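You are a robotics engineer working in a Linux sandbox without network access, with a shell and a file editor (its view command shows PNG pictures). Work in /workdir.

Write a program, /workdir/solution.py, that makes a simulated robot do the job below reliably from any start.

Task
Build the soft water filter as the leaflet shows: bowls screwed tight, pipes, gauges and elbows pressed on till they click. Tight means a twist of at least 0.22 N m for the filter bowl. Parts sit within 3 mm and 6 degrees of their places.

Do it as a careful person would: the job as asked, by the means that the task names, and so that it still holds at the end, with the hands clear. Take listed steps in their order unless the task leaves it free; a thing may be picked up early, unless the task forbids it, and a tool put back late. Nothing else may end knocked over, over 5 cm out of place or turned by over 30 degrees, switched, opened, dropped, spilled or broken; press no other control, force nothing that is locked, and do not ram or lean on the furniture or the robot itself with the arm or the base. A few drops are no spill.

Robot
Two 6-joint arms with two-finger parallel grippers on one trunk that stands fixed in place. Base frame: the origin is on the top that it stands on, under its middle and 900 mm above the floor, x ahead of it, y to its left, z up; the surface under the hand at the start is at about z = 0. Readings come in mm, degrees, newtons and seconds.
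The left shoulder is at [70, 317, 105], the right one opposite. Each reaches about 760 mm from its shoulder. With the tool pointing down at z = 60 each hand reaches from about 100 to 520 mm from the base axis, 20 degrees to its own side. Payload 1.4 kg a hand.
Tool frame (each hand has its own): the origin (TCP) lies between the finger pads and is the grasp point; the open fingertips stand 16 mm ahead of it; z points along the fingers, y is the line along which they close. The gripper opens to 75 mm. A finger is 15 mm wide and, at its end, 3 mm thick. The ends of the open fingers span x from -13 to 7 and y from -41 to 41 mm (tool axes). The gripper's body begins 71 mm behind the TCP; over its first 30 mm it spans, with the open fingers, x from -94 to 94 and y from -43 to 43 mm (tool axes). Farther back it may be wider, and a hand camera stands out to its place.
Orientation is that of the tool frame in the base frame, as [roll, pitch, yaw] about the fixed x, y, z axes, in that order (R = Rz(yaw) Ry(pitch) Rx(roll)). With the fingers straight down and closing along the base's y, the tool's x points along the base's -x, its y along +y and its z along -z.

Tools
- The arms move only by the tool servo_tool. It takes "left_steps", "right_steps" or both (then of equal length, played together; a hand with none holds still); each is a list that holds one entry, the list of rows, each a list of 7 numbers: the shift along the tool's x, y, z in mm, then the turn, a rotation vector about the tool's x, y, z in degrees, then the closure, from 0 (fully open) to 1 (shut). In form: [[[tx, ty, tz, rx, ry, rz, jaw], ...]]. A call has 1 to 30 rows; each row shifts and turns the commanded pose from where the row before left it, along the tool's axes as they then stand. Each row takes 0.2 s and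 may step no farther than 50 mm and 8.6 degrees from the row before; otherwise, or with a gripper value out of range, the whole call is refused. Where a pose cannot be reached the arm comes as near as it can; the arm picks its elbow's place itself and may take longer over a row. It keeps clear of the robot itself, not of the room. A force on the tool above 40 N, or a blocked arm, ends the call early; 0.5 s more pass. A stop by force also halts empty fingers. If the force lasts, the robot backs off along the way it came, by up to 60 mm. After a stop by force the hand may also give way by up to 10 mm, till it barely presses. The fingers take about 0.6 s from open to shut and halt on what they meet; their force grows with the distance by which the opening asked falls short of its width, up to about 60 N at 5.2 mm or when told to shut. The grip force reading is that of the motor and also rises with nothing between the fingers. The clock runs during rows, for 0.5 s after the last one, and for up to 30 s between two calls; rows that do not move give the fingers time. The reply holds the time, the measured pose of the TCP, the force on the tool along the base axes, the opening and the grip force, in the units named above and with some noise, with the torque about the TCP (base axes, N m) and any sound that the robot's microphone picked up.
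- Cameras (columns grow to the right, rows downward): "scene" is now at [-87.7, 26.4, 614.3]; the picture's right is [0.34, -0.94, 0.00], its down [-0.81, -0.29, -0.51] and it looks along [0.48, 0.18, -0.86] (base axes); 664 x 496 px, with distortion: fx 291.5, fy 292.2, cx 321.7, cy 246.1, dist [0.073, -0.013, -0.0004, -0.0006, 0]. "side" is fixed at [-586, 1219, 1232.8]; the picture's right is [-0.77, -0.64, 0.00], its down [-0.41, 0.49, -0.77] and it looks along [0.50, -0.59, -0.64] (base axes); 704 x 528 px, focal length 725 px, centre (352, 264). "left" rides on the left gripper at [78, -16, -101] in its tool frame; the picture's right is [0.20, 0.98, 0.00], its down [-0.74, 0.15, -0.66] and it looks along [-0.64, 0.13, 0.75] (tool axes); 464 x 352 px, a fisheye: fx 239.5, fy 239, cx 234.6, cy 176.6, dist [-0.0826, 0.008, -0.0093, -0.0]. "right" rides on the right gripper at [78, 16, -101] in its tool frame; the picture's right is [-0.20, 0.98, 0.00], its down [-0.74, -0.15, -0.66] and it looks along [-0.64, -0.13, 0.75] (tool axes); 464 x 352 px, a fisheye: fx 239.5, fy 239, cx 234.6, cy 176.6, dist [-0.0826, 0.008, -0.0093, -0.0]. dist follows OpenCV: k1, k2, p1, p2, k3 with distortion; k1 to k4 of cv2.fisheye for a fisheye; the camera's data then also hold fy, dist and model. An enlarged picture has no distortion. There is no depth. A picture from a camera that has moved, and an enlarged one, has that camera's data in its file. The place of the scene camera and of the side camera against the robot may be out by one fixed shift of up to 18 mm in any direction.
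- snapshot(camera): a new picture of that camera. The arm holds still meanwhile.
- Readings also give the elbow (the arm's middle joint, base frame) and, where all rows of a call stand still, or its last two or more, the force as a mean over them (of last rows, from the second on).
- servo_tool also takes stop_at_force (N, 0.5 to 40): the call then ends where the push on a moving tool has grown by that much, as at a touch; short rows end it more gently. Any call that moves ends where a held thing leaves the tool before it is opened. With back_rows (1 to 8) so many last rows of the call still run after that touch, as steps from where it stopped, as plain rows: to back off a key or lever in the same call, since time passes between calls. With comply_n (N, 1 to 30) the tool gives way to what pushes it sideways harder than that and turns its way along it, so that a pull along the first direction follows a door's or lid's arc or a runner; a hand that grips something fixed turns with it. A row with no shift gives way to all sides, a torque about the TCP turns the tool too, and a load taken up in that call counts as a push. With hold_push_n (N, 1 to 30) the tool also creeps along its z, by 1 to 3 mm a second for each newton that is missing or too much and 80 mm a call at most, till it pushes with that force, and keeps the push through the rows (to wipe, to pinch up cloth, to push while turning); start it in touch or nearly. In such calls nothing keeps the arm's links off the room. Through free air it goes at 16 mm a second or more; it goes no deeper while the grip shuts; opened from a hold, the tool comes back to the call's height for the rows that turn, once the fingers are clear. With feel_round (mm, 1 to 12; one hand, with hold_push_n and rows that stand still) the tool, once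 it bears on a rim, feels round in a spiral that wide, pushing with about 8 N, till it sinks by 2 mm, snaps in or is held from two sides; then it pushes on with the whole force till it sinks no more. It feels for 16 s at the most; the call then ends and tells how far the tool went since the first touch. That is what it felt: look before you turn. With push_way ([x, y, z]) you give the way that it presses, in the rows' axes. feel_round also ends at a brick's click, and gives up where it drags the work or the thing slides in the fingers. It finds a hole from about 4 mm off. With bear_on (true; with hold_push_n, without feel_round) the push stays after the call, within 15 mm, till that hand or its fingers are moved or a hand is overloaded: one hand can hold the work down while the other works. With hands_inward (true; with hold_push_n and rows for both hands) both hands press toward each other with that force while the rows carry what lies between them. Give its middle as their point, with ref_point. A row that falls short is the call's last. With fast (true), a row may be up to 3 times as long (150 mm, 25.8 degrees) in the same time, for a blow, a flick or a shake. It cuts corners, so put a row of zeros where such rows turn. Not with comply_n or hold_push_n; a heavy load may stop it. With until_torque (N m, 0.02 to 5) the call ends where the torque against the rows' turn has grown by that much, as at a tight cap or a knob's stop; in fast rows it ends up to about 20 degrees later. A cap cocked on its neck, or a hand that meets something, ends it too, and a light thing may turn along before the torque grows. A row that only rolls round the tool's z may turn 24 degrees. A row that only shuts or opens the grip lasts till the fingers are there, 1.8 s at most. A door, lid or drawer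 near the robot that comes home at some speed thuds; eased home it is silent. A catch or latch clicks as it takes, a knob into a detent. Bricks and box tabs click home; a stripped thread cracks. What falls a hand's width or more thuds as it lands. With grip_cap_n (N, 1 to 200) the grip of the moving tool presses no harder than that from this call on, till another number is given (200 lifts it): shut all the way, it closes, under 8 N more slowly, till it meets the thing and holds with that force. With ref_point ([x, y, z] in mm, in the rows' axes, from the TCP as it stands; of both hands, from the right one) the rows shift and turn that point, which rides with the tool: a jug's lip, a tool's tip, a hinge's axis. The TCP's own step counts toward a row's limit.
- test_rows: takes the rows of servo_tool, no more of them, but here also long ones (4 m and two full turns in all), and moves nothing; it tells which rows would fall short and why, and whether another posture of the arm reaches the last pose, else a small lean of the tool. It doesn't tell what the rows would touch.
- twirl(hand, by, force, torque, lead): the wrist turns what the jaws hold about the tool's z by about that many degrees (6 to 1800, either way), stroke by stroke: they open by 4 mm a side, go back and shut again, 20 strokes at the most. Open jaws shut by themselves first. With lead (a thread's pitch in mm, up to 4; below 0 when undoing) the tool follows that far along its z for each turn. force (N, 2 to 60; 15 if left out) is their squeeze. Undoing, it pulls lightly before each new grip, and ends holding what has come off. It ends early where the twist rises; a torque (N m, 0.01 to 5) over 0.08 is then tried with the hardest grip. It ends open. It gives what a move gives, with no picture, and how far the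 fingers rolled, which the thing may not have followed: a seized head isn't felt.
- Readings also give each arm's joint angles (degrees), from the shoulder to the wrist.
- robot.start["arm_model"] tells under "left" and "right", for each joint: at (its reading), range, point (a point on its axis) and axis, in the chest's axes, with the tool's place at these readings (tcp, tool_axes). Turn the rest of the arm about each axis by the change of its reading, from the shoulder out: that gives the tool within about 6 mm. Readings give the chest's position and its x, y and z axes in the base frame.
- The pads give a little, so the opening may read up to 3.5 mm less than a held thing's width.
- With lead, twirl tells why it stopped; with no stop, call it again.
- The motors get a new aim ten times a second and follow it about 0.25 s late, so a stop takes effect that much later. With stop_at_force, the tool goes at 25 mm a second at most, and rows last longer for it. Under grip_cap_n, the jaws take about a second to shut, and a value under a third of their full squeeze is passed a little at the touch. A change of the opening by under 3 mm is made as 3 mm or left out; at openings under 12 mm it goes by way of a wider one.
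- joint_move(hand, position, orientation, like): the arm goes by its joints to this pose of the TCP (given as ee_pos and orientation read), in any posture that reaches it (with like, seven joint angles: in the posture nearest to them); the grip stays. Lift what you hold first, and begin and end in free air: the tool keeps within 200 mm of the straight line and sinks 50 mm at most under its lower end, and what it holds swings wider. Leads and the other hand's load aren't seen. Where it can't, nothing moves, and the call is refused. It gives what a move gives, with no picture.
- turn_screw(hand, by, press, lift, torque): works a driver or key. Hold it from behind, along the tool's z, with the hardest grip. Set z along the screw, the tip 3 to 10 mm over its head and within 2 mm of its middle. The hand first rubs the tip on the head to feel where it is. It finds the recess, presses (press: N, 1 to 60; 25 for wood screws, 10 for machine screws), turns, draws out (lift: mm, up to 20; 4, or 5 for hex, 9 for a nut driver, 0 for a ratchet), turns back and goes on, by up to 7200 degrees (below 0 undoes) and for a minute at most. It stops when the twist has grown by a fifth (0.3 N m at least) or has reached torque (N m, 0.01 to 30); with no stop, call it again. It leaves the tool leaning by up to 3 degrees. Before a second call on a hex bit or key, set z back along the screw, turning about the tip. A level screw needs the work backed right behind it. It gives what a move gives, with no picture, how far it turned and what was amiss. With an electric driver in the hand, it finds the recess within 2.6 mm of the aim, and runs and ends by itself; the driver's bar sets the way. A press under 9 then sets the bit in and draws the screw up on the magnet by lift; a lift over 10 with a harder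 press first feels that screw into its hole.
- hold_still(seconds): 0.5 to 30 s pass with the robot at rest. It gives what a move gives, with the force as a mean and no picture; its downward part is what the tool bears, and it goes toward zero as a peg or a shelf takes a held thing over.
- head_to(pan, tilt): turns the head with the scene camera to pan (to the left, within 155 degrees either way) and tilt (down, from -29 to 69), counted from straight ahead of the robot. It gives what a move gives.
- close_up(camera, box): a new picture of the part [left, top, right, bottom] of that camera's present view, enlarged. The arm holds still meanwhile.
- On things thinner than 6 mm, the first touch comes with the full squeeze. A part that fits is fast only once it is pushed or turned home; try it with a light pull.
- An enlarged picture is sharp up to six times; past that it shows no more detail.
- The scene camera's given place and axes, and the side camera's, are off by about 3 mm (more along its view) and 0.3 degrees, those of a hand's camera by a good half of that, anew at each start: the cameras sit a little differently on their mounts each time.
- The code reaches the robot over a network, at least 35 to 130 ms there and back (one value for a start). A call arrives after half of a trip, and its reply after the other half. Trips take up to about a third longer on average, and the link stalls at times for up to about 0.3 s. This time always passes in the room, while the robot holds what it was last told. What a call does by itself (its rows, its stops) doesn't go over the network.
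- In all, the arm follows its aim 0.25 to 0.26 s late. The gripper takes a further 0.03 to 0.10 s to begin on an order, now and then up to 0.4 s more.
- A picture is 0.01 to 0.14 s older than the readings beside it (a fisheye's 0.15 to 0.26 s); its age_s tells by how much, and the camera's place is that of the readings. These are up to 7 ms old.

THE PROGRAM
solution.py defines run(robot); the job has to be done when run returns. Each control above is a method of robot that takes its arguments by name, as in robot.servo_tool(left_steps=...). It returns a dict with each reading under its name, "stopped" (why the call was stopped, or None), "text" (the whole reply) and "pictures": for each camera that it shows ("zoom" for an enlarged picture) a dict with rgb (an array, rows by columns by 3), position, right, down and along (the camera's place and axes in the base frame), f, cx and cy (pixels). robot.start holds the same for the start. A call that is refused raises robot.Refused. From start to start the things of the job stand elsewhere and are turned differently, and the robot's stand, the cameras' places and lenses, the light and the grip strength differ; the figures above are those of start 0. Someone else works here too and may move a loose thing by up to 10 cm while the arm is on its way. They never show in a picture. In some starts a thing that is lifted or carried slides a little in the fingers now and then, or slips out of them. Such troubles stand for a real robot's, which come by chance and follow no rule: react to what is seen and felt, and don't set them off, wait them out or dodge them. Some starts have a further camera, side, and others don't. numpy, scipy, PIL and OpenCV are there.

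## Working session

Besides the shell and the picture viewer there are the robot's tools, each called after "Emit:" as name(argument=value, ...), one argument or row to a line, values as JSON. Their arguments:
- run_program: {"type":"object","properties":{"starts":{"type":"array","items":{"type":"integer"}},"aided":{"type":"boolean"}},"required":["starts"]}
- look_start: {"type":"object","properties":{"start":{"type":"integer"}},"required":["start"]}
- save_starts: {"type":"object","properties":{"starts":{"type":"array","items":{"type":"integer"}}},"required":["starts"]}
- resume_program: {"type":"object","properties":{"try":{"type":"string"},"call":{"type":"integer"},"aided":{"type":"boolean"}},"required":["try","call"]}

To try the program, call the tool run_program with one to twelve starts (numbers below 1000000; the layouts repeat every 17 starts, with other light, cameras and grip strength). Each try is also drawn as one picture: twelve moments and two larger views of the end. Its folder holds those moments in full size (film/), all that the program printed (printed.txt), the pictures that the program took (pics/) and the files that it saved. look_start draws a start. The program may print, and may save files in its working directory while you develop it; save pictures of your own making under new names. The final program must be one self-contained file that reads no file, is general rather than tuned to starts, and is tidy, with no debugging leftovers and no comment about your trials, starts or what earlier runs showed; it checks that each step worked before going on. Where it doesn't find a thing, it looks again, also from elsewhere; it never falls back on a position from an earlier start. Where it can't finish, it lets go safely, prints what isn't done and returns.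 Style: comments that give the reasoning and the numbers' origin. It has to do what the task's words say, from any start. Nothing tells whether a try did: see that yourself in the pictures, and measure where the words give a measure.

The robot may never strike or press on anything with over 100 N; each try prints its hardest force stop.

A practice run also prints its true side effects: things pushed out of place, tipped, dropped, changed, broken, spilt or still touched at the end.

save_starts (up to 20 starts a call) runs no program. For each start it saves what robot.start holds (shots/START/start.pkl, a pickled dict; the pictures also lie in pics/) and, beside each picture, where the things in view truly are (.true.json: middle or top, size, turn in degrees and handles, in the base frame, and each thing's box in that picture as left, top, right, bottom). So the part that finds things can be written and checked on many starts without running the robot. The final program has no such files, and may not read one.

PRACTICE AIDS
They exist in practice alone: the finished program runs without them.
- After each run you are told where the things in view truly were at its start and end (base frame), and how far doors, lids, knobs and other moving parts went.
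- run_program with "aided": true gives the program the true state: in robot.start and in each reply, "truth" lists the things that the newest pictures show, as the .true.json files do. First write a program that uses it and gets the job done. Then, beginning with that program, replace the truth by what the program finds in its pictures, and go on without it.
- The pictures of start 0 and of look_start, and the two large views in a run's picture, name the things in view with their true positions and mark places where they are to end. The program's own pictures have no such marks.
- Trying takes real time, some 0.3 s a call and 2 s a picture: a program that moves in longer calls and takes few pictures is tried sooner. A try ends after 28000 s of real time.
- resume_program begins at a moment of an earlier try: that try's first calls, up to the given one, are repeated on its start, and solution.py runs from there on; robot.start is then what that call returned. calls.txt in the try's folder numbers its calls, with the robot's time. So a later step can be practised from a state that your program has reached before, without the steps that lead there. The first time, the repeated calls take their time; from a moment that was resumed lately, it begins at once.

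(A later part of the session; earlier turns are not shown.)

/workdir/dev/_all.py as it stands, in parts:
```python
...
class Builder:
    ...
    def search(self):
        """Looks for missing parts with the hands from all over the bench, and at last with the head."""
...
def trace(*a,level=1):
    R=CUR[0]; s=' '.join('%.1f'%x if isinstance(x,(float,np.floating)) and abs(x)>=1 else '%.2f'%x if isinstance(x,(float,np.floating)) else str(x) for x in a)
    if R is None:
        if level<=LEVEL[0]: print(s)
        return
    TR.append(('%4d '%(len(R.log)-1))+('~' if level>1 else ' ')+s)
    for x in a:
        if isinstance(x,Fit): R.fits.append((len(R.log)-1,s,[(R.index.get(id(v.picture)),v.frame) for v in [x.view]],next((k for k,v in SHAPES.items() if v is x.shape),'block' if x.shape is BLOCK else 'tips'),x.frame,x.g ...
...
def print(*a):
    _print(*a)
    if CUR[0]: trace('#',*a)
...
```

```bash
cd /workdir/dev; cat src/f_plan.py
```

```text
# ---------------------------------------------------------------------------
# Planning: which hand takes a part, how, and by which way
# ---------------------------------------------------------------------------

class Grip:
    """One way to hold a part. frame: the tool's pose in the part's frame."""

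    def __init__(self, tip, reach, yaw, pitch, width, offset=0.0, cost=0.0, base=np.eye(4)):
        """tip: how high over the base the fingers end; offset: along its y.

        The base is a level frame, by default the part's own. Its z axis passes through
        the middle of the pads at `reach` over the fingers' end.
        """
        # Leaning makes the front corner, at x = 7 and z = 16, the lowest point of a finger.
        sine, cosine = abs(np.sin(pitch * RAD)), np.cos(pitch * RAD)
        behind = min(5.5, 1.3 * reach / (sine + cosine))
        pad = 7 - behind, 0, 16 - (reach - behind * sine) / cosine
        self.frame = base @ hand_pose(offset * Y_AXIS + (tip + reach) * UP, yaw, pitch) @ inverse(pose(pad))
        self.held = inverse(self.frame)  # the part's pose in the tool's frame
        self.tip, self.pitch, self.width, self.force, self.sink = tip, pitch, width, 200, 0.0
        self.over = np.eye(4)  # the part's pose in its seat's frame when it is let go
        # At 12 degrees of lean a downward push runs through the soft wrist's axis.
        self.cost = cost + ((pitch - 12) / 25) ** 2

    def fits(self, width):
        """Whether the fingers hold the part; the pads give by up to 3.5 mm."""
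        return max(1.0, self.width - 6) < width < self.width + 2.5


def ring_grip(side, pitch, tip):
    """The ring squashes at a touch, so it is pinched by its wall.

    The inner finger then cannot pass the neck's rim. Instead the ring is tipped till its far
    side hooks behind the neck, and falls the rest of the way.
    """
    wall = side * 26.75
    grip = Grip(tip, 2.5 - tip, 0, pitch, 5, wall, cost=4 * (tip > 0))
    grip.force, grip.sink = 15, 1.5 * (tip > 0)
    grip.over = pose((0, wall, BLOCK.NECK_HEIGHT + 2 - tip), turn(side * 11 * X_AXIS)) @ pose(-wall * Y_AXIS)
    return grip


# Nearly upright, so that the hand can go far round the bowl.
SCREW_GRIP = Grip(70, 8, 0, 6, 56.5)


def grips(kind):
    pitches = (0, 8, 15, 22, 30, 38, 45)
    if kind == "ring":
        # On its rack the fingers can pass the ring; on the board they cannot.
        return [ring_grip(side, pitch, tip) for side in (1, -1) for pitch in pitches for tip in (-2.5, 0.3)]
    if kind == "bowl":
        return [Grip(68, 8, 0, pitch, 56.5) for pitch in pitches]
    if kind == "gauge":
        return [Grip(20, 7, 0, pitch, 34) for pitch in pitches]
    if kind == "link pipe":
        return [Grip(11, 8, 0, pitch, 50) for pitch in pitches]
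    if kind.endswith("elbow"):  # across the body, or from the body to the spout's end
        return [Grip(13, 8, yaw, pitch, *size) for pitch in pitches
                for yaw, size in ((90, (18,)), (270, (18,)), (0, (33, 7.5, 0.5)), (180, (33, 7.5, 0.5)))]
    return [Grip(48, 8, 0, pitch, 37) for pitch in pitches]


def level_grips(part, point, width, yaws, pitches):
    """Grips that close level on a point of a fallen part."""
    base = inverse(part.frame) @ pose(apply(part.frame, point), facing(part.frame))
    return [Grip(-6, 6, yaw, pitch, width, base=base) for yaw in yaws for pitch in pitches]


def turning_grips(part, pitches):
    """Grips that close along a fallen part's y, so that leaning the hand stands it up."""
    point, width = {"bowl": ((0, 0, 60), 55), "gauge": ((0, 0, 28), 34), "pipe": ((0, 0, 22), 50),
                    "elbow": ((0, 7.5, 25), 33), "cartridge": ((0, 0, 48), 37)}[part.kind.split()[-1]]
    return level_grips(part, point, width, (0, 180), pitches)


def lying_grips(part):
    """All grips on a fallen part; a pipe may also be taken by the two ends of an upright."""
    pitches, length = range(-24, 49, 12), part.shape.height
    posts = {"pipe": (-16, 16), "elbow": (0,)}.get(part.kind.split()[-1], ())
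    return turning_grips(part, pitches) + [
        grip for y in posts for grip in level_grips(part, (0, y, length / 2), length, (90, 270), pitches)]


class Option:
    """A pose of a hand, with its joint readings and its cost."""

    def __init__(self, tool, joints, cost):
        self.tool, self.joints, self.cost = tool, joints, cost


class Plan:
    """Which arm takes which part, with which grip and poses, to which seat."""

    def __init__(self, arm, part, grip, pick, seat, place):
        self.arm, self.part, self.grip, self.pick, self.seat, self.place = arm, part, grip, pick, seat, place
        self.cost, self.tries = grip.cost + pick.cost + seat.cost + place.cost, 0
        if part.kind == "gauge":  # carried without a turn, its dial still reads from the front
            self.cost += 3 * (abs(difference(place.tool, pick.tool)[5]) > 5)


class Space:
    """What one arm has to keep clear of, as things stand."""

    FAR = 30.0  # gaps beyond this all count the same

    def __init__(self, bench, arm, without=None):
        self.bench, self.arm = bench, arm
        clouds = [apply(bench.block, BLOCK.skin)] + [apply(rack, RACK) for rack in bench.racks]
        clouds += [apply(part.frame, part.shape.skin) for part in bench.parts if part not in (without, arm.part)]
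        for other in bench.arms:
            if other is not arm and other.parked:
                clouds += [apply(frame, solid.points) for frame, solids in hand_solids(other.tool, other.opening)
                           for solid in solids]
        self.cloud, self.into_block = np.vstack(clouds), inverse(bench.block)

    def gap(self, bodies):
        """The least distance from any of the (pose, solids) pairs to the things on the bench."""
        gap = self.FAR
        for frame, solids in bodies:
            local = (self.cloud - frame[:3, 3]) @ frame[:3, :3]
            for solid in solids:
                corners = apply(frame, solid.points)
                gap = min(gap, corners[:, 2].min() - self.bench.board,
                          BLOCK.slab.distance(apply(self.into_block, corners)).min())
                near = ((local > solid.points.min(0) - gap) & (local < solid.points.max(0) + gap)).all(1)
                if near.any():
                    gap = min(gap, solid.distance(local[near]).min())
        return gap

    def gap_at(self, joints):
        """The gap of the hand and of what it holds."""
        arm, tool = self.arm, self.arm.tool_at(joints)
        bodies = hand_solids(tool, max(arm.opening, arm.width))
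        return self.gap(bodies + [(tool @ arm.held, arm.part.shape.solids)] if arm.part else bodies)

    def overhang(self, bodies):
        """How far the hand sticks out past the kit, where other things may stand unmeasured."""
        corners = np.vstack([apply(frame, solid.points) for frame, solids in bodies for solid in solids])
        return max(0, outside(self.bench.area, corners))

    def option(self, tool, openings, lift, force=0.0, point=None):
        """Rates a pose of the hand that is reached from `lift` mm above; None if it is ruled out."""
        arm = self.arm
        outward = tool[:3, 3] - arm.base
        # The wrist rolls 118 degrees either way, and the arm is 760 mm long.
        if np.linalg.norm(outward[:2]) > 680 or unit(outward[:2]) @ (tool[1, 1], -tool[0, 1]) < -0.6:
            return None
        hand = hand_solids(tool, openings[0])
        gap = self.gap(hand + hand_solids(tool, openings[1])[:2])
        joints = arm.solve(tool) if gap > 0 else None
        above = None if joints is None else arm.solve(raised(tool, lift), joints)
        if above is None:
            return None
        aims = [joints, above] + ([joints + arm.stretch(joints, force, point)] if force else [])
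        room, foot = min(map(arm.room, aims)), min(map(arm.foot_gap, aims))
        if room < 0.5 or foot < 2:
            return None
        cost = sum((weight * max(0, 1 - margin / ample)) ** 2
                   for margin, ample, weight in ((gap, 12, 2), (room, 11, 1.6), (foot, 20, 2)))
        cost += (self.overhang(hand) / 25) ** 2 + (joints[5] / 110) ** 2 + 5 * (self.gap([(tool, [SIGHT])]) < 0)
        cost += (max(0, 60 - above[2]) / 11) ** 2  # a nearly straight arm creeps and steers badly
        return Option(tool, joints, cost)

    def options(self, frame, period, relative, *needs):
        """The usable poses of the hand relative to a part, turned in any way that looks the same."""
        options = [self.option(spun(frame, spin) @ relative, *needs) for spin in range(0, 360, period or 15)]
        return list(filter(None, options))

    def picks(self, part, grip):
        period = 360 if part.fallen else part.shape.period
        return self.options(part.frame, period, grip.frame, (grip.width + 14, grip.width), 12)

    def places(self, seat, grip, held):
        """The poses of the hand at which a part, held like that, is on a seat."""
        return self.options(self.bench.place_of(seat), seat.period, seat.letting_go(grip, held),
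                            (grip.width + 10, grip.width), max(12, seat.entry + 4), seat.force, held[:3, 3])

    def leg(self, start, end):
        """A way between two postures: the wrist turns evenly while the tool goes straight, or round the foot."""
        arm = self.arm
        first, last = arm.chain(start)[0][:3, 3], arm.chain(end)[0][:3, 3]
        count = int(max(np.linalg.norm(last - first) / 15, np.abs(end - start).max() / 6)) + 1
        path = []
        for share in np.arange(1, count + 1) / count:
            joints, place = start + share * (end - start), first + share * (last - first)
            wanted = min(15, arm.foot_gap(start) + 50 * share, arm.foot_gap(end) + 50 * (1 - share))
            for number in range(6):
                if number > 1:
                    place += unit((place - arm.base) * (1, 1, 0)) * max(0, wanted - arm.foot_gap(joints))
                tool, pivots, axes = arm.chain(joints)
                slope = arm.jacobian(tool[:3, 3], pivots, axes)[:3, :3]
                joints[:3] += np.linalg.solve(slope.T @ slope + 0.05 * np.eye(3), slope.T @ (place - tool[:3, 3]))
            path.append(joints.clip(arm.limits[:, 0] + 0.5, arm.limits[:, 1] - 0.5))
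        return path

    def route(self, end):
        """Up, across and down to a posture, no higher than it takes to pass everything well."""
        arm = self.arm
        clearance = 25 if arm.part else 15  # a part may slide down between the fingers
        ends = [(joints, arm.tool_at(joints)) for joints in (arm.joints, end)]
        needed = min(clearance, self.gap_at(arm.joints) - 1, self.gap_at(end) - 1)
        best, best_gap = None, -np.inf
        for top in max(tool[2, 3] for _, tool in ends) + np.arange(0, 200, 15):
            first, second = [arm.nearest(raised(tool, top - tool[2, 3]), joints, 0.2, 1.5) for joints, tool in ends]
            across = self.leg(first, second)
            path = self.leg(arm.joints, first) + across + self.leg(second, end)
            gap = min(map(self.gap_at, across)) - clearance
            if gap >= 0 or gap > best_gap:
                gap = min(gap, min(map(self.gap_at, path)) - needed)
            if gap > best_gap:
                best, best_gap = path, gap
            if gap >= 0:
                break
        trace("  route top", top, "gap", best_gap, "needed", needed, level=1 if best_gap < 0 else 2)
        return best
```

View /workdir/m.png

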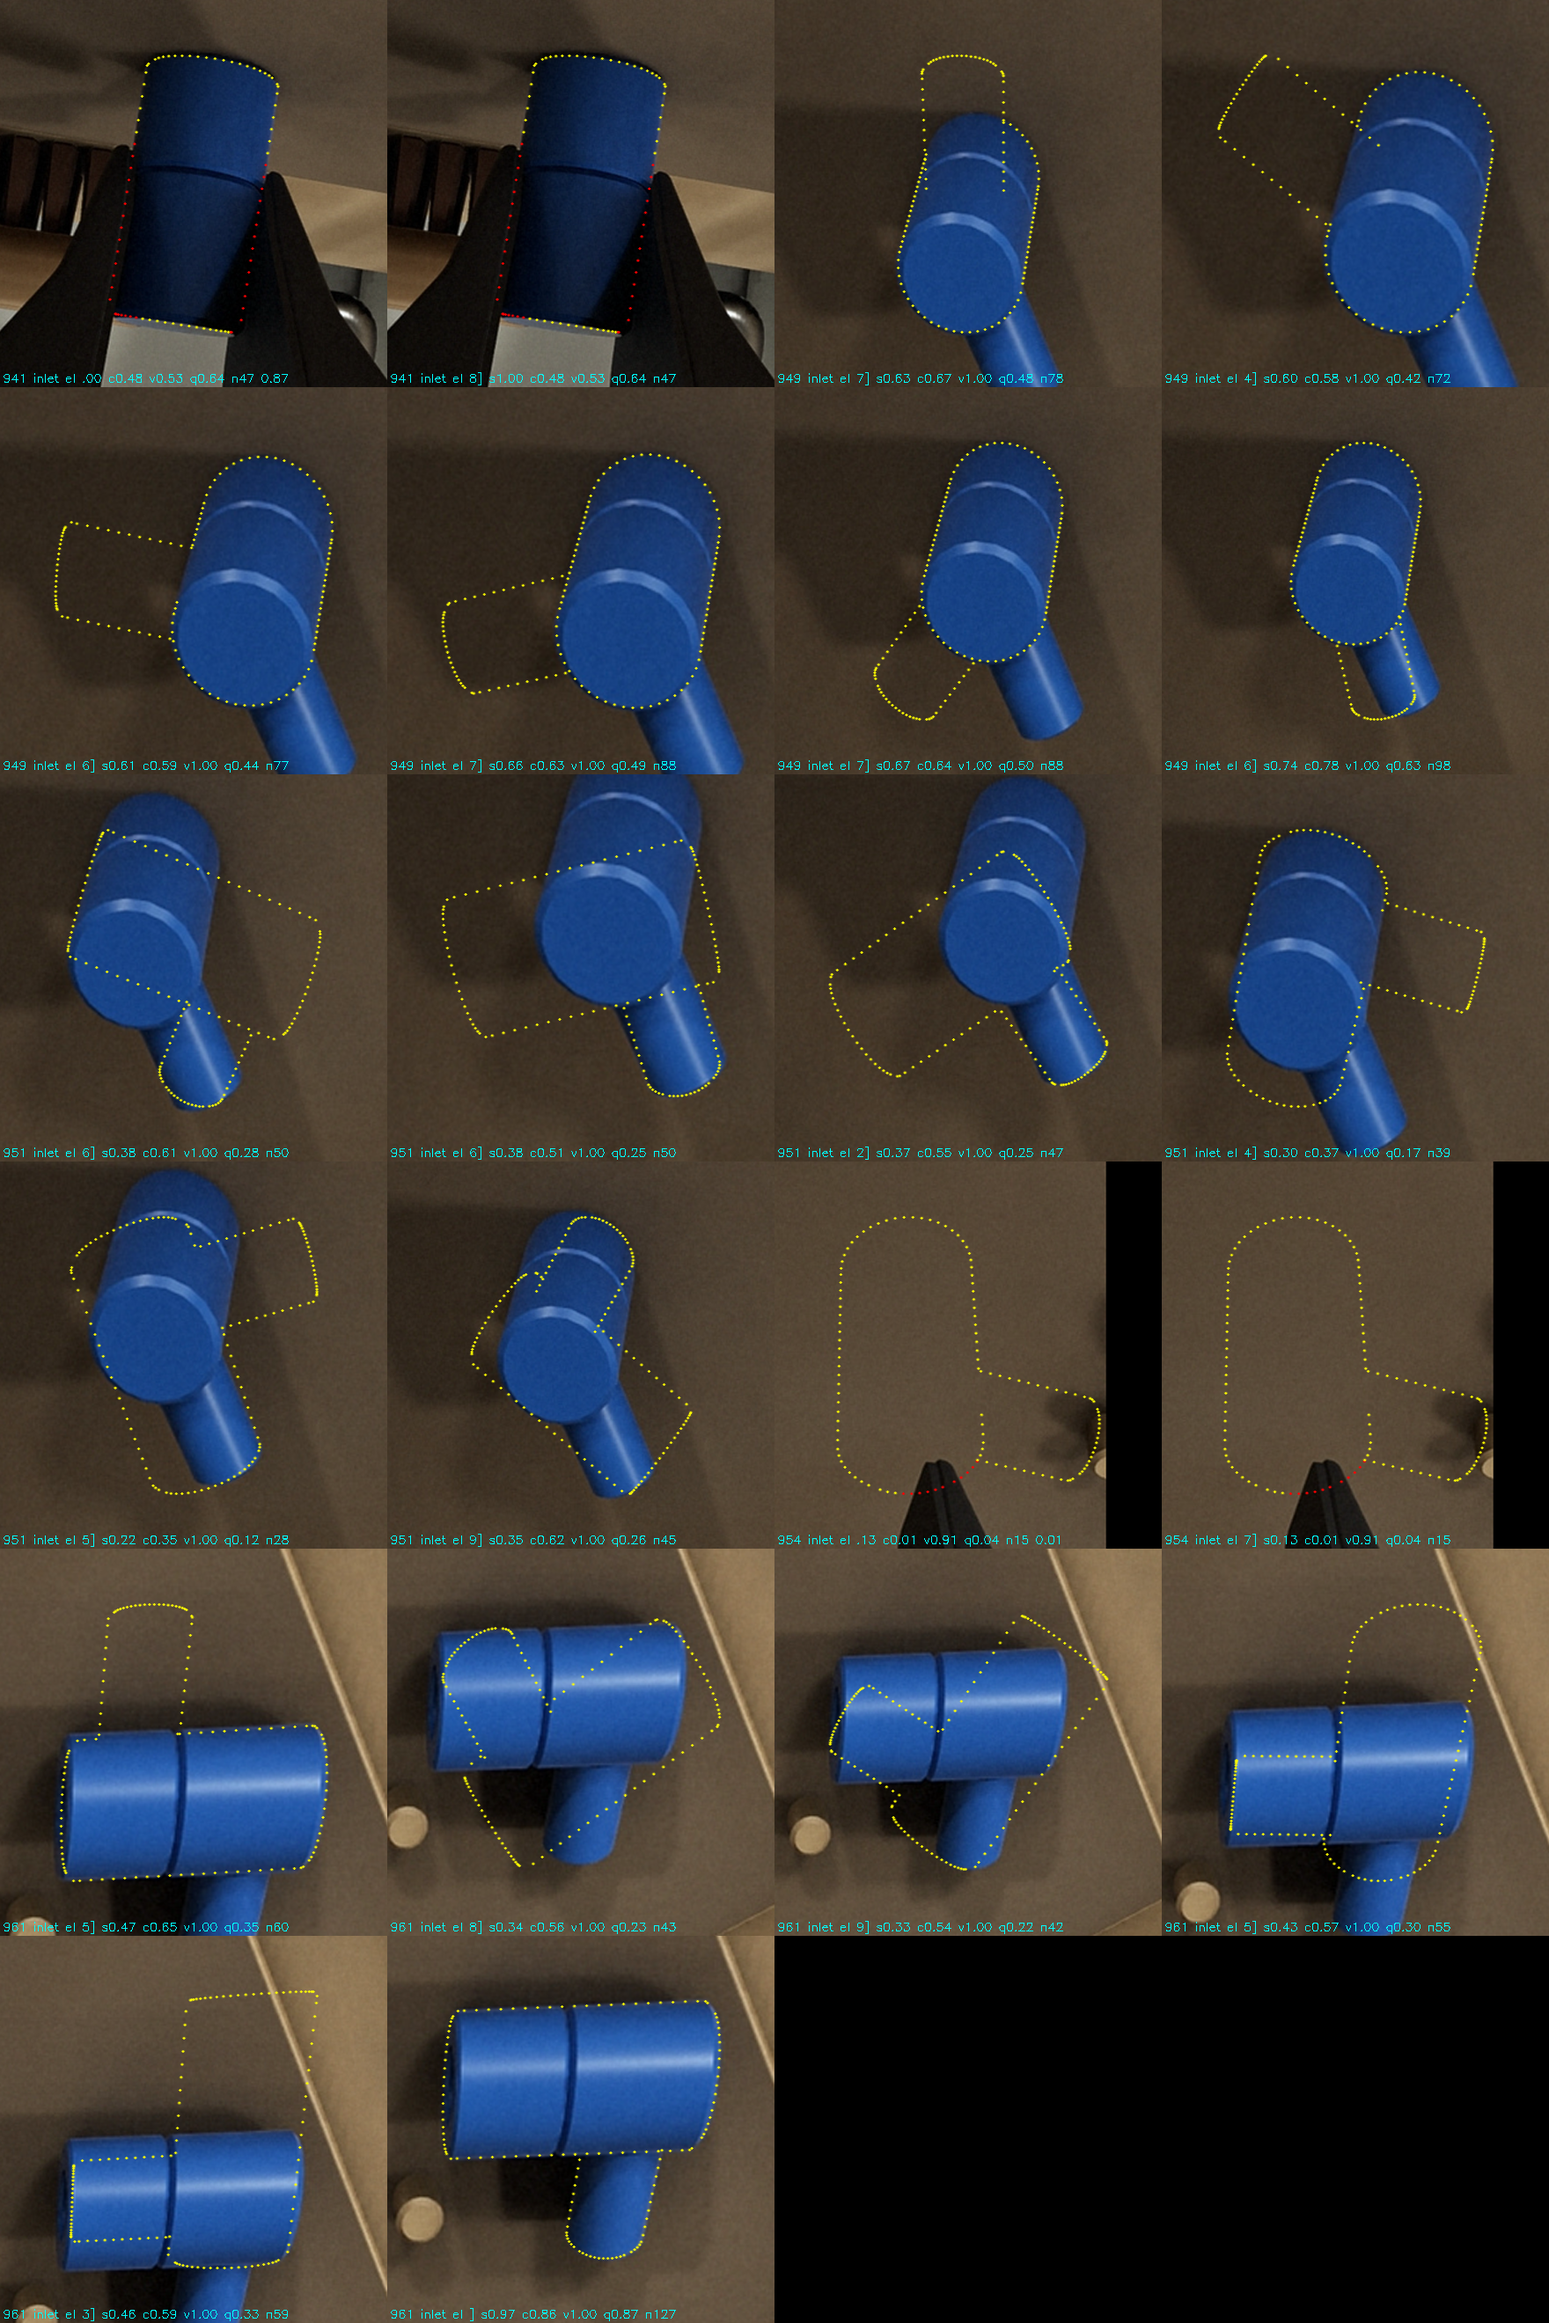

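```bash
cd /workdir/dev; cat > t46.py <<'EOF'
import re,glob,numpy as np
for f in sorted(glob.glob('/workdir/runs/02[4-9]*/trace.txt')+glob.glob('/workdir/runs/03[04]*/trace.txt')):
    seat=''
    for l in open(f):
        if 'SEAT' in l: seat=re.sub(r'\[.*?\]','',l.split('SEAT')[1]).split('yaw')[0]
        m=re.search(r'held ([a-z ]+) \[(.*?)\] \[(.*?)\]',l)
        if m:
            d=np.array(m[2].split(),float)
            if np.linalg.norm(d[:3])>3.5: print(f.split('/')[3],l[:4],m[1],'|',seat,d,m[3],l.split(']')[-1].strip())
EOF
python3 t46.py; sed -n 1,200p src/b_shapes.py | grep -n -A22 "def make_elbow\|def make_link\|def make_gauge"
```

```text
026_start34  175 resin cartridge |  resin cartridge left  pitch 15  [  1.    0.4 -17.    0.2  -1.   -0.9] 19.4  0.8 79.8 s0.96 c0.85 v0.82 q0.86 n76
026_start35  996 inlet elbow |  inlet elbow left  pitch 38  [ 0.9 -5.4  1.   3.1 -1.5  1.8] 16.3 -1.  21.8 s0.65 c0.08 v0.64 q0.23 n39
026_start35 1011 inlet elbow |  inlet elbow left  pitch 38  [-0.6  6.7 -1.6 -0.5  1.7 -2.1]  9.2  0.4 29.7 s0.67 c0.11 v0.45 q0.22 n28
026_start35 1019 inlet elbow |  inlet elbow left  pitch 38  [-0.3  5.9 -1.3 -0.1  0.2 -0.2]  5.8  1.  33.6 s0.59 c0.11 v0.49 q0.22 n27
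026_start35 1041 inlet elbow |  inlet elbow left  pitch 38  [-0.5  1.3 -3.5  0.6  1.7  0.1]  7.4  2.2 36.8 s0.69 c0.78 v0.57 q0.58 n37
026_start37  983 inlet elbow |  inlet elbow left  pitch 38  [-0.6  7.  -1.3  2.1  0.4 -0.2]  8.5  0.6 31.4 s0.61 c0.09 v0.47 q0.21 n27
026_start37 1000 inlet elbow |  inlet elbow left  pitch 38  [ 0.5 -5.6  1.1  0.5 -0.  -0.2] 11.9  0.1 27.6 s1.00 c0.66 v0.56 q0.76 n53
026_start37 1035 inlet elbow |  inlet elbow left  pitch 38  [ 0.2 -3.7  0.7  0.1  0.4 -0.1] 12.2  0.1 27.2 s0.98 c0.62 v0.57 q0.72 n53
026_start38  673 bowl |  sediment bowl left  pitch 45  [ 2.4  2.2 -1.8  0.5 -1.  -0. ] 55.4 -0.1 66.8 s0.61 c0.72 v0.81 q0.49 n72
026_start39   61 ring |  sediment sealing ring left  pitch 22  [ 2.3 -2.3  1.6 -6.4 -0.6  2.6]   2.1 -26.3  15.2 s0.98 c0.90 v0.77 q0.91 n97
026_start40   80 ring |  carbon sealing ring right  pitch 38  [-2.6  3.4  4.1  7.8  1.3 -6.8]  2.3 25.3  9.7 s0.91 c0.85 v0.77 q0.82 n90
026_start40 1019 inlet elbow |  inlet elbow left  pitch 38  [-0.8  2.2 -5.   0.9  0.5 -0.3] 15.8  0.7 30.3 s0.62 c0.11 v0.65 q0.24 n38
026_start41  405 sediment cartridge |  sediment cartridge left  pitch 38  [ -3.6  -0.5 -12.3  -0.8   5.4   0.9] 46.8  0.  59.1 s0.62 c0.12 v0.81 q0.24 n48
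026_start41  409 sediment cartridge |  sediment cartridge left  pitch 38  [ 4.2  0.3 11.1  0.3 -5.  -0.3] 36.1  0.5 54.  s1.00 c0.12 v0.75 q0.38 n72
026_start47   86 ring |  carbon sealing ring right  pitch 30  [-2.4  2.2  1.3  2.8  1.3 -0.6]  2.4 25.7 12.  s1.00 c0.92 v0.77 q0.94 n99
026_start47  694 bowl |  sediment bowl left  pitch 45  [ 1.6  2.6 -3.7 -0.1  0.7 -0.3] 55.9  0.2 68.8 s0.69 c0.90 v0.80 q0.64 n82
026_start50  989 inlet elbow |  inlet elbow left  pitch 38  [-1.  -2.4 -3.5 -6.6  0.8 -0.5] 17.1  1.1 27.9 s0.54 c0.14 v0.61 q0.21 n29
026_start50  995 inlet elbow |  inlet elbow left  pitch 38  [ 0.5  4.   1.7 -3.8 -1.3  1. ] 13.1  0.7 29.6 s0.65 c0.08 v0.56 q0.23 n32
026_start50  998 inlet elbow |  inlet elbow left  pitch 38  [ -1.1  -0.5 -17.7  -4.9   1.7  -0.7] 26.7  1.6 40.9 s0.60 c0.04 v0.68 q0.20 n36
027_start42  645 bowl |  sediment bowl left  pitch 45  [ -1.7   0.9 -13.7   0.1  -1.   -0.3] 65.1  0.4 73.  s0.82 c0.75 v0.93 q0.68 n112
027_start44 1150 inlet elbow |  free spot left  pitch 45  [-1.   3.9 -1.1 -0.9  0.6 -0.1] 14.9  0.9 29.1 s0.84 c0.76 v0.56 q0.70 n41
027_start58   83 ring |  carbon sealing ring right  pitch 30  [-2.6  3.9  1.5  1.3 -0.2 -1.4]  3.3 25.3 11.8 s0.95 c0.93 v0.77 q0.90 n94
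027_start58 1073 inlet elbow |  free spot left  pitch 45  [-0.9  4.  -1.3 -0.7  0.5 -0. ] 14.7  1.  29.2 s0.80 c0.62 v0.57 q0.59 n40
030_start54  636 bowl |  sediment bowl left  pitch 45  [ 1.1 -0.1 -5.7  0.1 -0.7  0. ] 60.2  0.3 69.5 s0.82 c0.76 v0.86 q0.68 n104
030_start56  657 bowl |  sediment bowl left  pitch 45  [ 1.   2.2 -3.3  0.7 -0.1 -0.1] 55.7  0.5 67.2 s0.64 c0.89 v0.80 q0.59 n76
030_start59  599 bowl |  sediment bowl left  pitch 45  [ 2.9 -0.5 -2.5  0.1 -0.8 -0. ] 55.7  0.3 67.5 s0.66 c0.93 v0.81 q0.62 n78
030_start60 1009 inlet elbow |  free spot left  pitch 45  [-0.6  3.6 -1.  -0.7  0.6 -0.1] 14.3  1.  28.7 s0.82 c0.59 v0.57 q0.58 n41
034_start67  677 bowl |  sediment bowl left  pitch 45  [ 3.  -0.9 -2.4 -0.1 -1.1 -0.1] 54.  -0.2 68.2 s0.79 c0.90 v0.80 q0.73 n92
034_start68  627 bowl |  sediment bowl left  pitch 45  [ 0.5  3.6 -2.3  0.9 -0.5 -0.1] 54.6  0.2 68.  s0.63 c0.83 v0.81 q0.56 n75
034_start69   52 ring |  sediment sealing ring left  pitch 30  [-1.7  3.1 -0.1 -2.1  1.2 -0.5]   2.1 -26.4  12.4 s0.98 c0.88 v0.77 q0.90 n97
034_start73  459 bowl |  carbon bowl left  pitch 38  [  1.9  -0.4 -13.4  -0.3  -1.9  -0.4] 55.2  1.  82.1 s0.78 c0.75 v0.91 q0.65 n105
176:def make_gauge():
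177-    socket, case = tube(8.9, 0, 16, 0.6, "brass"), tube(16.9, 20, 36, 1.5, "steel")
178-    case.insert(5, (14.85, 36, "white"))
179-    gauge = Shape("white", [Lathe(socket[:4]), Lathe(case)], [drum([(9, 0), (9, 20)]), body(case)],
180-                  np.vstack([hoops(11, [36], 12), hoops(5, [36])]), leans=(69, 90, 180))
181-    gauge.fallen_look = "brass", hoops(5, [3, 8])  # the dial may face away
182-    return gauge
183-
184-
185-def make_post(height, colour, y=0):
186-    """An upright of a pipe."""
187-    profile = [(0, 0), (8.45, 0), (8.95, 0.5), (8.95, height - 1), (7.95, height), (0, height)]
188-    return Lathe([(*corner, colour) for corner in profile], pose(y * Y_AXIS))
189-
190-
191:def make_link():
192-    bar = Lathe(tube(6.95, -8, 8, 0, "grey")[2:4], pose((0, 0, 23), turn((-90, 0, 0))))
193-    lathes = [make_post(32, "grey", -16), make_post(32, "grey", 16), bar]
194-    core = np.vstack([hoops(6, [4, 16, 28], 4) + y * Y_AXIS for y in (-16, 16)] + [hoops(4, [23], 4)])
195-    return Shape("grey", lathes, [lathe.solid() for lathe in lathes], core, period=180)
196-
197-
198:def make_elbow(colour):
199-    """The spout points along y."""
200-    spout = Lathe(tube(5.5, 7, 24, 0.6, colour)[2:], pose((0, 0, 25), turn((-90, 0, 0))))
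```

```bash
cd /workdir/dev; cat release.py; python3 release.py /tmp/rel.py; cat src/b_shapes.py
```

```text
"""Builds the final solution.py: the sources without the dev tracing."""
import glob, re, ast, sys
text=''.join(open(f).read() for f in sorted(glob.glob('/workdir/dev/src/*.py')))
lines=[l for l in text.split('\n') if not re.match(r'\s*(trace|checkpoint)\(',l)]
text='\n'.join(lines).rstrip('\n')+'\n'
assert not re.search(r'(?<![.])trace[(]|checkpoint',text)
tree=ast.parse(text)
# unused locals, names and attributes
for fn in ast.walk(tree):
    if isinstance(fn,ast.FunctionDef):
        st={n.id for n in ast.walk(fn) if isinstance(n,ast.Name) and isinstance(n.ctx,ast.Store)}|{a.arg for a in fn.args.args}
        ld={n.id for n in ast.walk(fn) if isinstance(n,ast.Name) and isinstance(n.ctx,ast.Load)}
        for n in st-ld-{'self'}:
            if not n.startswith('_'): print('unused',fn.name,n)
loads={n.id for n in ast.walk(tree) if isinstance(n,ast.Name) and isinstance(n.ctx,ast.Load)}|{n.attr for n in ast.walk(tree) if isinstance(n,ast.Attribute) and isinstance(n.ctx,ast.Load)}
for n in ast.walk(tree):
    if isinstance(n,(ast.FunctionDef,ast.ClassDef)) and n.name not in loads and not n.name.startswith('__') and n.name!='run': print('never used',n.name)
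    if isinstance(n,ast.Attribute) and isinstance(n.ctx,ast.Store) and n.attr not in loads and n.attr!='__dict__': print('attr never read',n.attr)
    if isinstance(n,ast.Name) and isinstance(n.ctx,ast.Store) and n.id not in loads and not n.id.startswith('_'): print('name never read',n.id)
import builtins
defined={n.id for n in ast.walk(tree) if isinstance(n,ast.Name) and isinstance(n.ctx,ast.Store)}|{n.name for n in ast.walk(tree) if isinstance(n,(ast.FunctionDef,ast.ClassDef,ast.ExceptHandler))}|{a.arg for n in ast.walk(tree) if isinstance(n,ast.arguments) for a in n.args+n.kwonlyargs+[x for x in (n.vararg,n.kwarg) if x]}|{(a.asname or a.name) for n in ast.walk(tree) if isinstance(n,(ast.Import,ast.ImportFrom)) for a in n.names}|set(dir(builtins))
for n in ast.walk(tree):
    if isinstance(n,ast.Name) and n.id not in defined: print('undefined',n.id,n.lineno)
for i,l in enumerate(text.split('\n')):
    if len(l)>120: print('long',i+1,len(l))
open(sys.argv[1] if len(sys.argv)>1 else '/workdir/solution.py','w').write(text); print(len(text.split('\n')),'lines')
long 1056 121
long 1820 121
long 1988 123
long 2115 123
2256 lines
# ---------------------------------------------------------------------------
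# Shapes. Sizes were measured on enlarged pictures of the kit and the gripper.
# ---------------------------------------------------------------------------

class Solid:
    """A convex body, for telling what is hidden and what is in the way."""

    def __init__(self, points):
        self.points = np.asarray(points, float)
        self.hull = ConvexHull(self.points)
        planes = np.unique(self.hull.equations.round(4), axis=0)
        self.normals, self.offsets = planes[:, :3].T, planes[:, 3]

    def skin(self, spacing=5.0):
        """Points along the body's edges."""
        ends = self.points[self.hull.simplices[:, [[0, 1], [1, 2], [2, 0]]].reshape(-1, 2)]
        points = np.vstack([np.linspace(a, b, int(np.linalg.norm(b - a) / spacing) + 2) for a, b in ends])
        return points[np.unique((points // spacing), axis=0, return_index=True)[1]]

    def distance(self, points):
        """Never more than the true distance; negative inside."""
        return (points @ self.normals + self.offsets).max(-1)

    def hides(self, eye, points, margin):
        """Which lines of sight pass through the body, grown by the margin."""
        near = eye @ self.normals + self.offsets - margin
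        fall = near - (points @ self.normals + self.offsets - margin)
        fall[np.abs(fall) < 1e-9] = 1e-9
        crossing = near / fall
        enters = np.where(fall > 0, crossing, 0).max(-1)
        return enters < np.where(fall < 0, crossing, 1).min(-1).clip(max=1)


def circle(count):
    angles = np.linspace(0, 2 * np.pi, count, endpoint=False)
    return np.c_[np.cos(angles), np.sin(angles), 0 * angles]


def box(x, y, z):
    return Solid(list(itertools.product(x, y, z)))


def drum(profile, frame=np.eye(4)):
    """The convex body that (radius, height) pairs sweep about the frame's z."""
    return Solid(apply(frame, np.vstack([r * circle(20) + z * UP for r, z in profile])))


def edges(points, along, outward, colour):
    """Edge samples, one a row: place, direction, the side away from `colour`, its number."""
    rows = np.empty((len(points), 10))
    rows[:, :3], rows[:, 3:6], rows[:, 6:9] = points, along, outward
    rows[:, 9] = list(COLOURS).index(colour)
    return rows


class Lathe:
    """A turned surface. The profile runs up its outside as (radius, height, colour from here on).

    A change of colour shows as an edge inside the outline.
    """

    def __init__(self, profile, frame=np.eye(4), count=48, closed=False):
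        self.frame, self.count, self.closed = frame, count, closed
        self.corners = np.array([corner[:2] for corner in profile], float)
        self.colours = [corner[2] for corner in profile]
        runs = np.roll(self.corners, -1, 0) - self.corners
        self.lengths, self.runs = np.linalg.norm(runs, axis=1), unit(runs)
        self.faces = len(profile) - (not closed)

    def solid(self):
        return drum([corner for corner in self.corners if corner[0]], self.frame)

    def outline(self, eye):
        """The edges seen from the eye, before asking what hides them."""
        eye = apply(inverse(self.frame), eye)
        radial, rows = circle(self.count), [np.empty((0, 10))]
        around = np.cross(UP, radial)
        for i in range(self.faces):
            (r, z), (dr, dz), colour = self.corners[i], self.runs[i], self.colours[i]
            if dz > 0.3 and self.lengths[i] > 2:
                # Where the line of sight grazes this cone.
                cosine = (r + dr * (eye[2] - z) / dz) / (np.hypot(*eye[:2]) + 1e-9)
                count = int(np.clip(self.lengths[i] * self.count / 60, 2, 20))
                runs = (np.arange(count)[:, None] + 0.5) * self.lengths[i] / count
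                for side in (-1, 1) if abs(cosine) < 1 else ():
                    angle = heading(eye) * RAD + side * np.arccos(cosine)
                    out = np.array([np.cos(angle), np.sin(angle), 0])
                    along = dr * out + dz * UP
                    rows.append(edges(r * out + z * UP + runs * along, along, out, colour))
            if r == 0 or not (i or self.closed):
                continue
            # The rim between this face and the one before it.
            (br, bz), before = self.runs[i - 1], self.colours[i - 1]
            points = r * radial + z * UP
            lower, upper = bz * radial - br * UP, dz * radial - dr * UP
            sees_lower = ((eye - points) * lower).sum(1) > 0
            sees_upper = ((eye - points) * upper).sum(1) > 0
            convex = br * dz - bz * dr > 1e-6
            onward = (br + dr) * radial + (bz + dz) * UP
            for chosen, outward, inside in (
                    (sees_lower & ~sees_upper & convex, lower + upper, before),
                    (sees_upper & ~sees_lower & convex, lower + upper, colour),
                    (sees_lower & sees_upper & (before != colour), -onward, colour)):
                rows.append(edges(points[chosen], around[chosen], outward[chosen], inside))
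        rows = np.vstack(rows)
        rows[:, :9] = (rows[:, :9].reshape(-1, 3) @ self.frame[:3, :3].T).reshape(-1, 9)
        rows[:, :3] += self.frame[:3, 3]
        return rows


class Shape:
    """A part: its origin is the middle of its mouth, with z up when it is fitted.

    core: points that show the part's colour from wherever they are seen.
    period: the turn about z after which it looks the same, 0 if it is round.
    leans: the turns about y at which it may come to rest if it falls over.
    """

    def __init__(self, colour, lathes, solids, core, period=0, leans=(90,), opaque=True):
        self.lathes, self.solids, self.period, self.leans, self.opaque = lathes, solids, period, leans, opaque
        self.look = self.fallen_look = colour, core
        self.skin = np.vstack([solid.skin() for solid in solids])
        self.corners = np.vstack([solid.points for solid in solids])
        self.height = self.corners[:, 2].max()
        self.middle = self.height / 2 * UP
        self.radius = np.linalg.norm(self.corners - self.middle, axis=1).max()

    def rest(self, lean):
        """Its pose when it is turned about y and touches z = 0, with its middle over the origin."""
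        rotation = turn(lean * Y_AXIS)
        return pose(-np.r_[rotation[:2] @ self.middle, (self.corners @ rotation[2]).min()], rotation)

    def outline(self, eye):
        rows = np.vstack([lathe.outline(eye) for lathe in self.lathes])
        for solid in self.solids if self.opaque else ():
            rows = rows[~solid.hides(eye, rows[:, :3], -0.25)]
        return rows


def tube(radius, low, high, chamfer, colour):
    """The profile of a chamfered cylinder."""
    return [(0, low, colour), (radius - chamfer, low, colour), (radius, low + chamfer, colour),
            (radius, high - chamfer, colour), (radius - chamfer, high, colour), (0, high, colour)]


def body(profile, frame=np.eye(4)):
    return drum([corner[:2] for corner in profile if corner[0]], frame)


def hoops(radius, heights, count=6):
    return np.vstack([radius * circle(count) + z * UP for z in heights])


def make_ring():
    section = (26.75, 2.5) + 2.58 * (circle(8) @ turn(22.5 * UP))[:, :2]
    lathe = Lathe([(*corner, "red") for corner in section], count=64, closed=True)
    # It has no side to lie on, but may end propped against another part.
    return Shape("red", [lathe], [drum([(29, 0), (29, 5)])], hoops(26.7, [2.5], 24), leans=(32,), opaque=False)


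def make_cartridge(colour):
    foot, head = tube(18.95, 0, 5, 1, colour), tube(18.95, 70, 75, 1, colour)
    side = [(18.4, 5, colour), (18.4, 70, colour)]
    return Shape(colour, [Lathe(foot[:4]), Lathe(side), Lathe(head[2:])],
                 [body(tube(18.5, 0, 75, 0.8, colour))], hoops(14, [4, 26, 49, 71]))


def make_bowl():
    collar = [(0, 0, "navy"), (27.9, 0, "navy"), (28.3, 0.4, "navy"), (28.3, 11.5, "navy")]
    glass = [(27.5, 11.5, "glass"), (27.5, 79, "glass")]
    cap = [(0, 79.2, "navy"), (28, 79.2, "navy"), (28, 88, "navy"), (24, 92, "navy"), (0, 92, "navy")]
    return Shape("navy", [Lathe(collar), Lathe(glass), Lathe(cap)],
                 [body(collar), body(glass), body(cap)], np.vstack([hoops(23, [86], 12), hoops(10, [86])]))


def make_gauge():
    socket, case = tube(8.9, 0, 16, 0.6, "brass"), tube(16.9, 20, 36, 1.5, "steel")
    case.insert(5, (14.85, 36, "white"))
    gauge = Shape("white", [Lathe(socket[:4]), Lathe(case)], [drum([(9, 0), (9, 20)]), body(case)],
                  np.vstack([hoops(11, [36], 12), hoops(5, [36])]), leans=(69, 90, 180))
    gauge.fallen_look = "brass", hoops(5, [3, 8])  # the dial may face away
    return gauge


def make_post(height, colour, y=0):
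    """An upright of a pipe."""
    profile = [(0, 0), (8.45, 0), (8.95, 0.5), (8.95, height - 1), (7.95, height), (0, height)]
    return Lathe([(*corner, colour) for corner in profile], pose(y * Y_AXIS))


def make_link():
    bar = Lathe(tube(6.95, -8, 8, 0, "grey")[2:4], pose((0, 0, 23), turn((-90, 0, 0))))
    lathes = [make_post(32, "grey", -16), make_post(32, "grey", 16), bar]
    core = np.vstack([hoops(6, [4, 16, 28], 4) + y * Y_AXIS for y in (-16, 16)] + [hoops(4, [23], 4)])
    return Shape("grey", lathes, [lathe.solid() for lathe in lathes], core, period=180)


def make_elbow(colour):
    """The spout points along y."""
    spout = Lathe(tube(5.5, 7, 24, 0.6, colour)[2:], pose((0, 0, 25), turn((-90, 0, 0))))
    lathes = [make_post(34, colour), spout]
    core = np.vstack([hoops(6, [4, 16, 30], 4)] + [hoops(2, [25], 3) + y * Y_AXIS for y in (15, 20)])
    return Shape(colour, lathes, [lathe.solid() for lathe in lathes], core, period=360, leans=(90, -90))


class BlockShape:
    """The origin is the middle of the top; x points to the necks and y to the inlet."""

    THICKNESS, FILLET = 30, 5.2
    NECKS = [np.array([32., y, 0]) for y in (90, 0, -90)]  # sediment, carbon, resin
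    NECK_HEIGHT, SPIGOT_HEIGHT = 13, 22
    NIPPLES = [np.array([-46., y, 0]) for y in (140, 98, 60, 28, -28, -60, -98, -140)]
    NIPPLE_HEIGHT = 13.6

    def __init__(self):
        nipple = [(3.9, 0, "brass"), (3.9, self.NIPPLE_HEIGHT - 1.4, "brass"),
                  (2.5, self.NIPPLE_HEIGHT, "brass"), (0, self.NIPPLE_HEIGHT, "brass")]
        self.lathes = [Lathe([(5, 0, "white")] + nipple, pose(at), 20) for at in self.NIPPLES]
        self.slab = box((-70, 70), (-160, 160), (-self.THICKNESS, 0))
        self.studs = [body(nipple, pose(at)) for at in self.NIPPLES]
        for at in self.NECKS:
            self.studs += [drum([(23.2, 0), (23.2, self.NECK_HEIGHT)], pose(at)),
                           drum([(5, 0), (5, self.SPIGOT_HEIGHT)], pose(at))]
        self.skin = np.vstack([solid.skin() for solid in [self.slab] + self.studs])
        # For hiding, the slab is lower, so that it doesn't hide what lies on it.
        self.solids = [box((-70, 70), (-160, 160), (-self.THICKNESS, -4))] + self.studs
        self.core = np.array(list(itertools.product((-60, -28, 60), range(-148, 149, 37), [0])), float)
        rows, radial = [], circle(24)
        for neck in self.NECKS:
            label = np.array([-7.8, neck[1], 0])
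            for side in (-1, 1):
                rows.append(edges(label + side * 5.45 * X_AXIS + np.outer(range(-24, 25, 4), Y_AXIS),
                                  Y_AXIS, -side * X_AXIS, "white"))
                rows.append(edges(label + side * 25.9 * Y_AXIS + np.outer(range(-4, 5, 2), X_AXIS),
                                  X_AXIS, -side * Y_AXIS, "white"))
            rows.append(edges(neck + 20.35 * radial + self.NECK_HEIGHT * UP,
                              np.cross(UP, radial), -radial, "white"))
        self.marks = np.vstack(rows)

    def outline(self, eye):
        rows = [self.marks] + [lathe.outline(eye) for lathe in self.lathes]
        for out, along, half, length in ((X_AXIS, Y_AXIS, 70, 150), (Y_AXIS, X_AXIS, 160, 60)):
            for outward in (out, -out):
                # The line of sight grazes the rounded edge, unless it sees the side below.
                axis = outward * (half - self.FILLET) - self.FILLET * UP
                normal = unit(np.cross(along, axis - eye))
                normal *= np.sign(normal @ outward)
                if normal[2] > 0.05:
                    runs = np.outer(range(-length, length + 1, 6), along)
                    rows.append(edges(axis + self.FILLET * normal + runs, along, normal, "white"))
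        rows = np.vstack(rows)
        for solid in self.studs:
            rows = rows[~solid.hides(eye, rows[:, :3], -0.25)]
        return rows


# A ring comes on a rack of two short bars, which stick out from under it.
RACK_HEIGHT = 7
RACK = np.vstack([box((side * 19, side * 33), (-4, 4), (0, RACK_HEIGHT)).skin(3) for side in (1, -1)])


class Fingertips:
    """The outline of the open fingers as their own camera sees them, in tool axes."""

    def __init__(self):
        back, rows = np.arange(1.5, 24, 1.5), []  # distances from the tip
        for mirror in np.array([(1, 1, 1), (1, -1, 1)]):
            inner = np.c_[-3 - 1.05 * back + 0.009 * back ** 2, 37.5 + 0 * back, 16 - back]
            outer = np.c_[7.5 + 0 * back, 39.87 + 0.18 * back, 16 - back]
            tip = np.array([(7, y, 15.7) for y in (38.2, 38.5, 38.8, 39.1)])
            rows += [edges(inner * mirror, (1, 0, 1), (-1, 0, 1), "black"),
                     edges(outer * mirror, mirror * (0, -0.18, 1), mirror * Y_AXIS, "black"),
                     edges(tip * mirror, Y_AXIS, UP, "black")]
        self.rows = np.vstack(rows)

    def outline(self, _eye):
        return self.rows


# A finger's cross-sections: (z, x of its back, x of its front, its thickness), in tool axes.
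FINGER = [(16, -3, 7, 3), (-4, -23, 8, 7), (-24, -42, 9, 14), (-44, -70, 10, 23), (-62, -94, 11, 28)]
FINGER_SOLIDS = [Solid([(x, y, z) for z, back, front, thickness in pair
                        for x in (back, front) for y in (0, thickness)])
                 for pair in zip(FINGER, FINGER[1:])]
# The palm, the wrist's barrel, and the camera on its stalk, which stands to either side.
BODY_SOLIDS = [box((-94, 12), (-45, 45), (-100, -60)), box((-78, -10), (-34, 34), (-240, -100)),
               box((-10, 70), (-24, 24), (-135, -105)), box((62, 96), (-32, 32), (-126, -88))]
# The camera's line of sight to the grasp point, ending short of what is held.
SIGHT = Solid([(78, y, -101) for y in (-16, 16)] + [(x, y, -20) for x in (12, 40) for y in (-22, 22)])


def finger_frames(tool, opening):
    return [tool @ pose((0, side * opening / 2, 0), np.diag([1., side, 1])) for side in (1, -1)]


def hand_solids(tool, opening):
    """The gripper as (pose, solids) pairs."""
    return [(frame, FINGER_SOLIDS) for frame in finger_frames(tool, opening)] + [(tool, BODY_SOLIDS)]


def finger_solids(tool, opening):
    """What the hand's own camera sees of the gripper."""
    return hand_solids(tool, opening)[:2] + [(tool, BODY_SOLIDS[:1])]
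```

```bash
cd /workdir/runs; ls 034_start73 | head -40; cat 034_start73/printed.txt | head; grep -l "gauge is not where\|gauge lies otherwise" */trace.txt; grep -h "^ *[0-9]* *#" 02[4-9]*/trace.txt 030*/trace.txt 034*/trace.txt | sed 's/^ *[0-9]* *//' | cut -c1-90 | sort | uniq -c | sort -rn | head -50
```

```text
calls.txt
ck_carbon_bowl.pkl
ck_carbon_cartridge.pkl
ck_carbon_sealing_ring.pkl
ck_first_link_pipe.pkl
ck_inlet_elbow.pkl
ck_inlet_gauge.pkl
ck_outlet_elbow.pkl
ck_outlet_gauge.pkl
ck_resin_bowl.pkl
ck_resin_cartridge.pkl
ck_resin_sealing_ring.pkl
ck_second_link_pipe.pkl
ck_sediment_bowl.pkl
ck_sediment_cartridge.pkl
ck_sediment_sealing_ring.pkl
film
film.png
fits.pkl
log.pkl
pics
printed.txt
solution.py
trace.txt
sediment bowl: the bowl is not where it was
The filter is built.
cpu 403
026_start50/trace.txt
032_start6/trace.txt
     32 # The filter is built.
      8 # inlet elbow: the inlet elbow does not show in the fingers
      8 # first link pipe: no hand can take the link pipe
      8 # carbon sealing ring: the block is not where it was
      5 # outlet elbow: the outlet elbow lies otherwise than planned for
      4 # first link pipe: the link pipe is not where it was
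      4 # carbon sealing ring: the right hand does not get to its place
      3 # carbon bowl: the bowl is not where it was
      3 # Not done: first link pipe, second link pipe, inlet gauge, outlet gauge, inlet elbow, out
      3 # Not done: carbon sealing ring, resin sealing ring, resin cartridge, carbon cartridge, se
      2 # sediment bowl: the bowl is not where it was
      2 # sediment bowl: the bowl is beside its seat
      2 # resin bowl: the bowl is not where it was
      2 # inlet elbow: the inlet elbow lies otherwise than planned for
      2 # inlet elbow: the inlet elbow is not where it was
      2 # inlet elbow: no hand can take the inlet elbow
      2 # inlet elbow: a inlet elbow is not to be seen
      2 # Not done: inlet elbow, outlet elbow
      1 # there is no room to put the ring down
      1 # sediment bowl: the sediment bowl does not sit as it should
      1 # sediment bowl: the left arm was stopped: stopped in row 7 (left hand): the held thing le
      1 # sediment bowl: the bowl lies otherwise than planned for
      1 # second link pipe: the link pipe lies otherwise than planned for
      1 # resin sealing ring: the ring lies otherwise than planned for
      1 # resin sealing ring: the left hand does not get to its place
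      1 # resin bowl: the left arm was stopped: stopped in row 8 (left hand): the held thing left 
      1 # outlet gauge: the gauge lies otherwise than planned for
      1 # inlet elbow: the left arm was stopped: stopped in row 19 (left hand): the held thing lef
      1 # inlet elbow: the left arm was stopped: stopped in row 16 (left hand): the held thing lef
      1 # inlet elbow: the left arm was stopped: stopped in row 13 (left hand): the held thing lef
      1 # inlet elbow: the inlet elbow is beside its seat
      1 # first link pipe: the link pipe does not go on
      1 # carbon sealing ring: there is no room to put the ring down
      1 # carbon bowl: the left arm was stopped: stopped in row 8 (left hand): the held thing left
```

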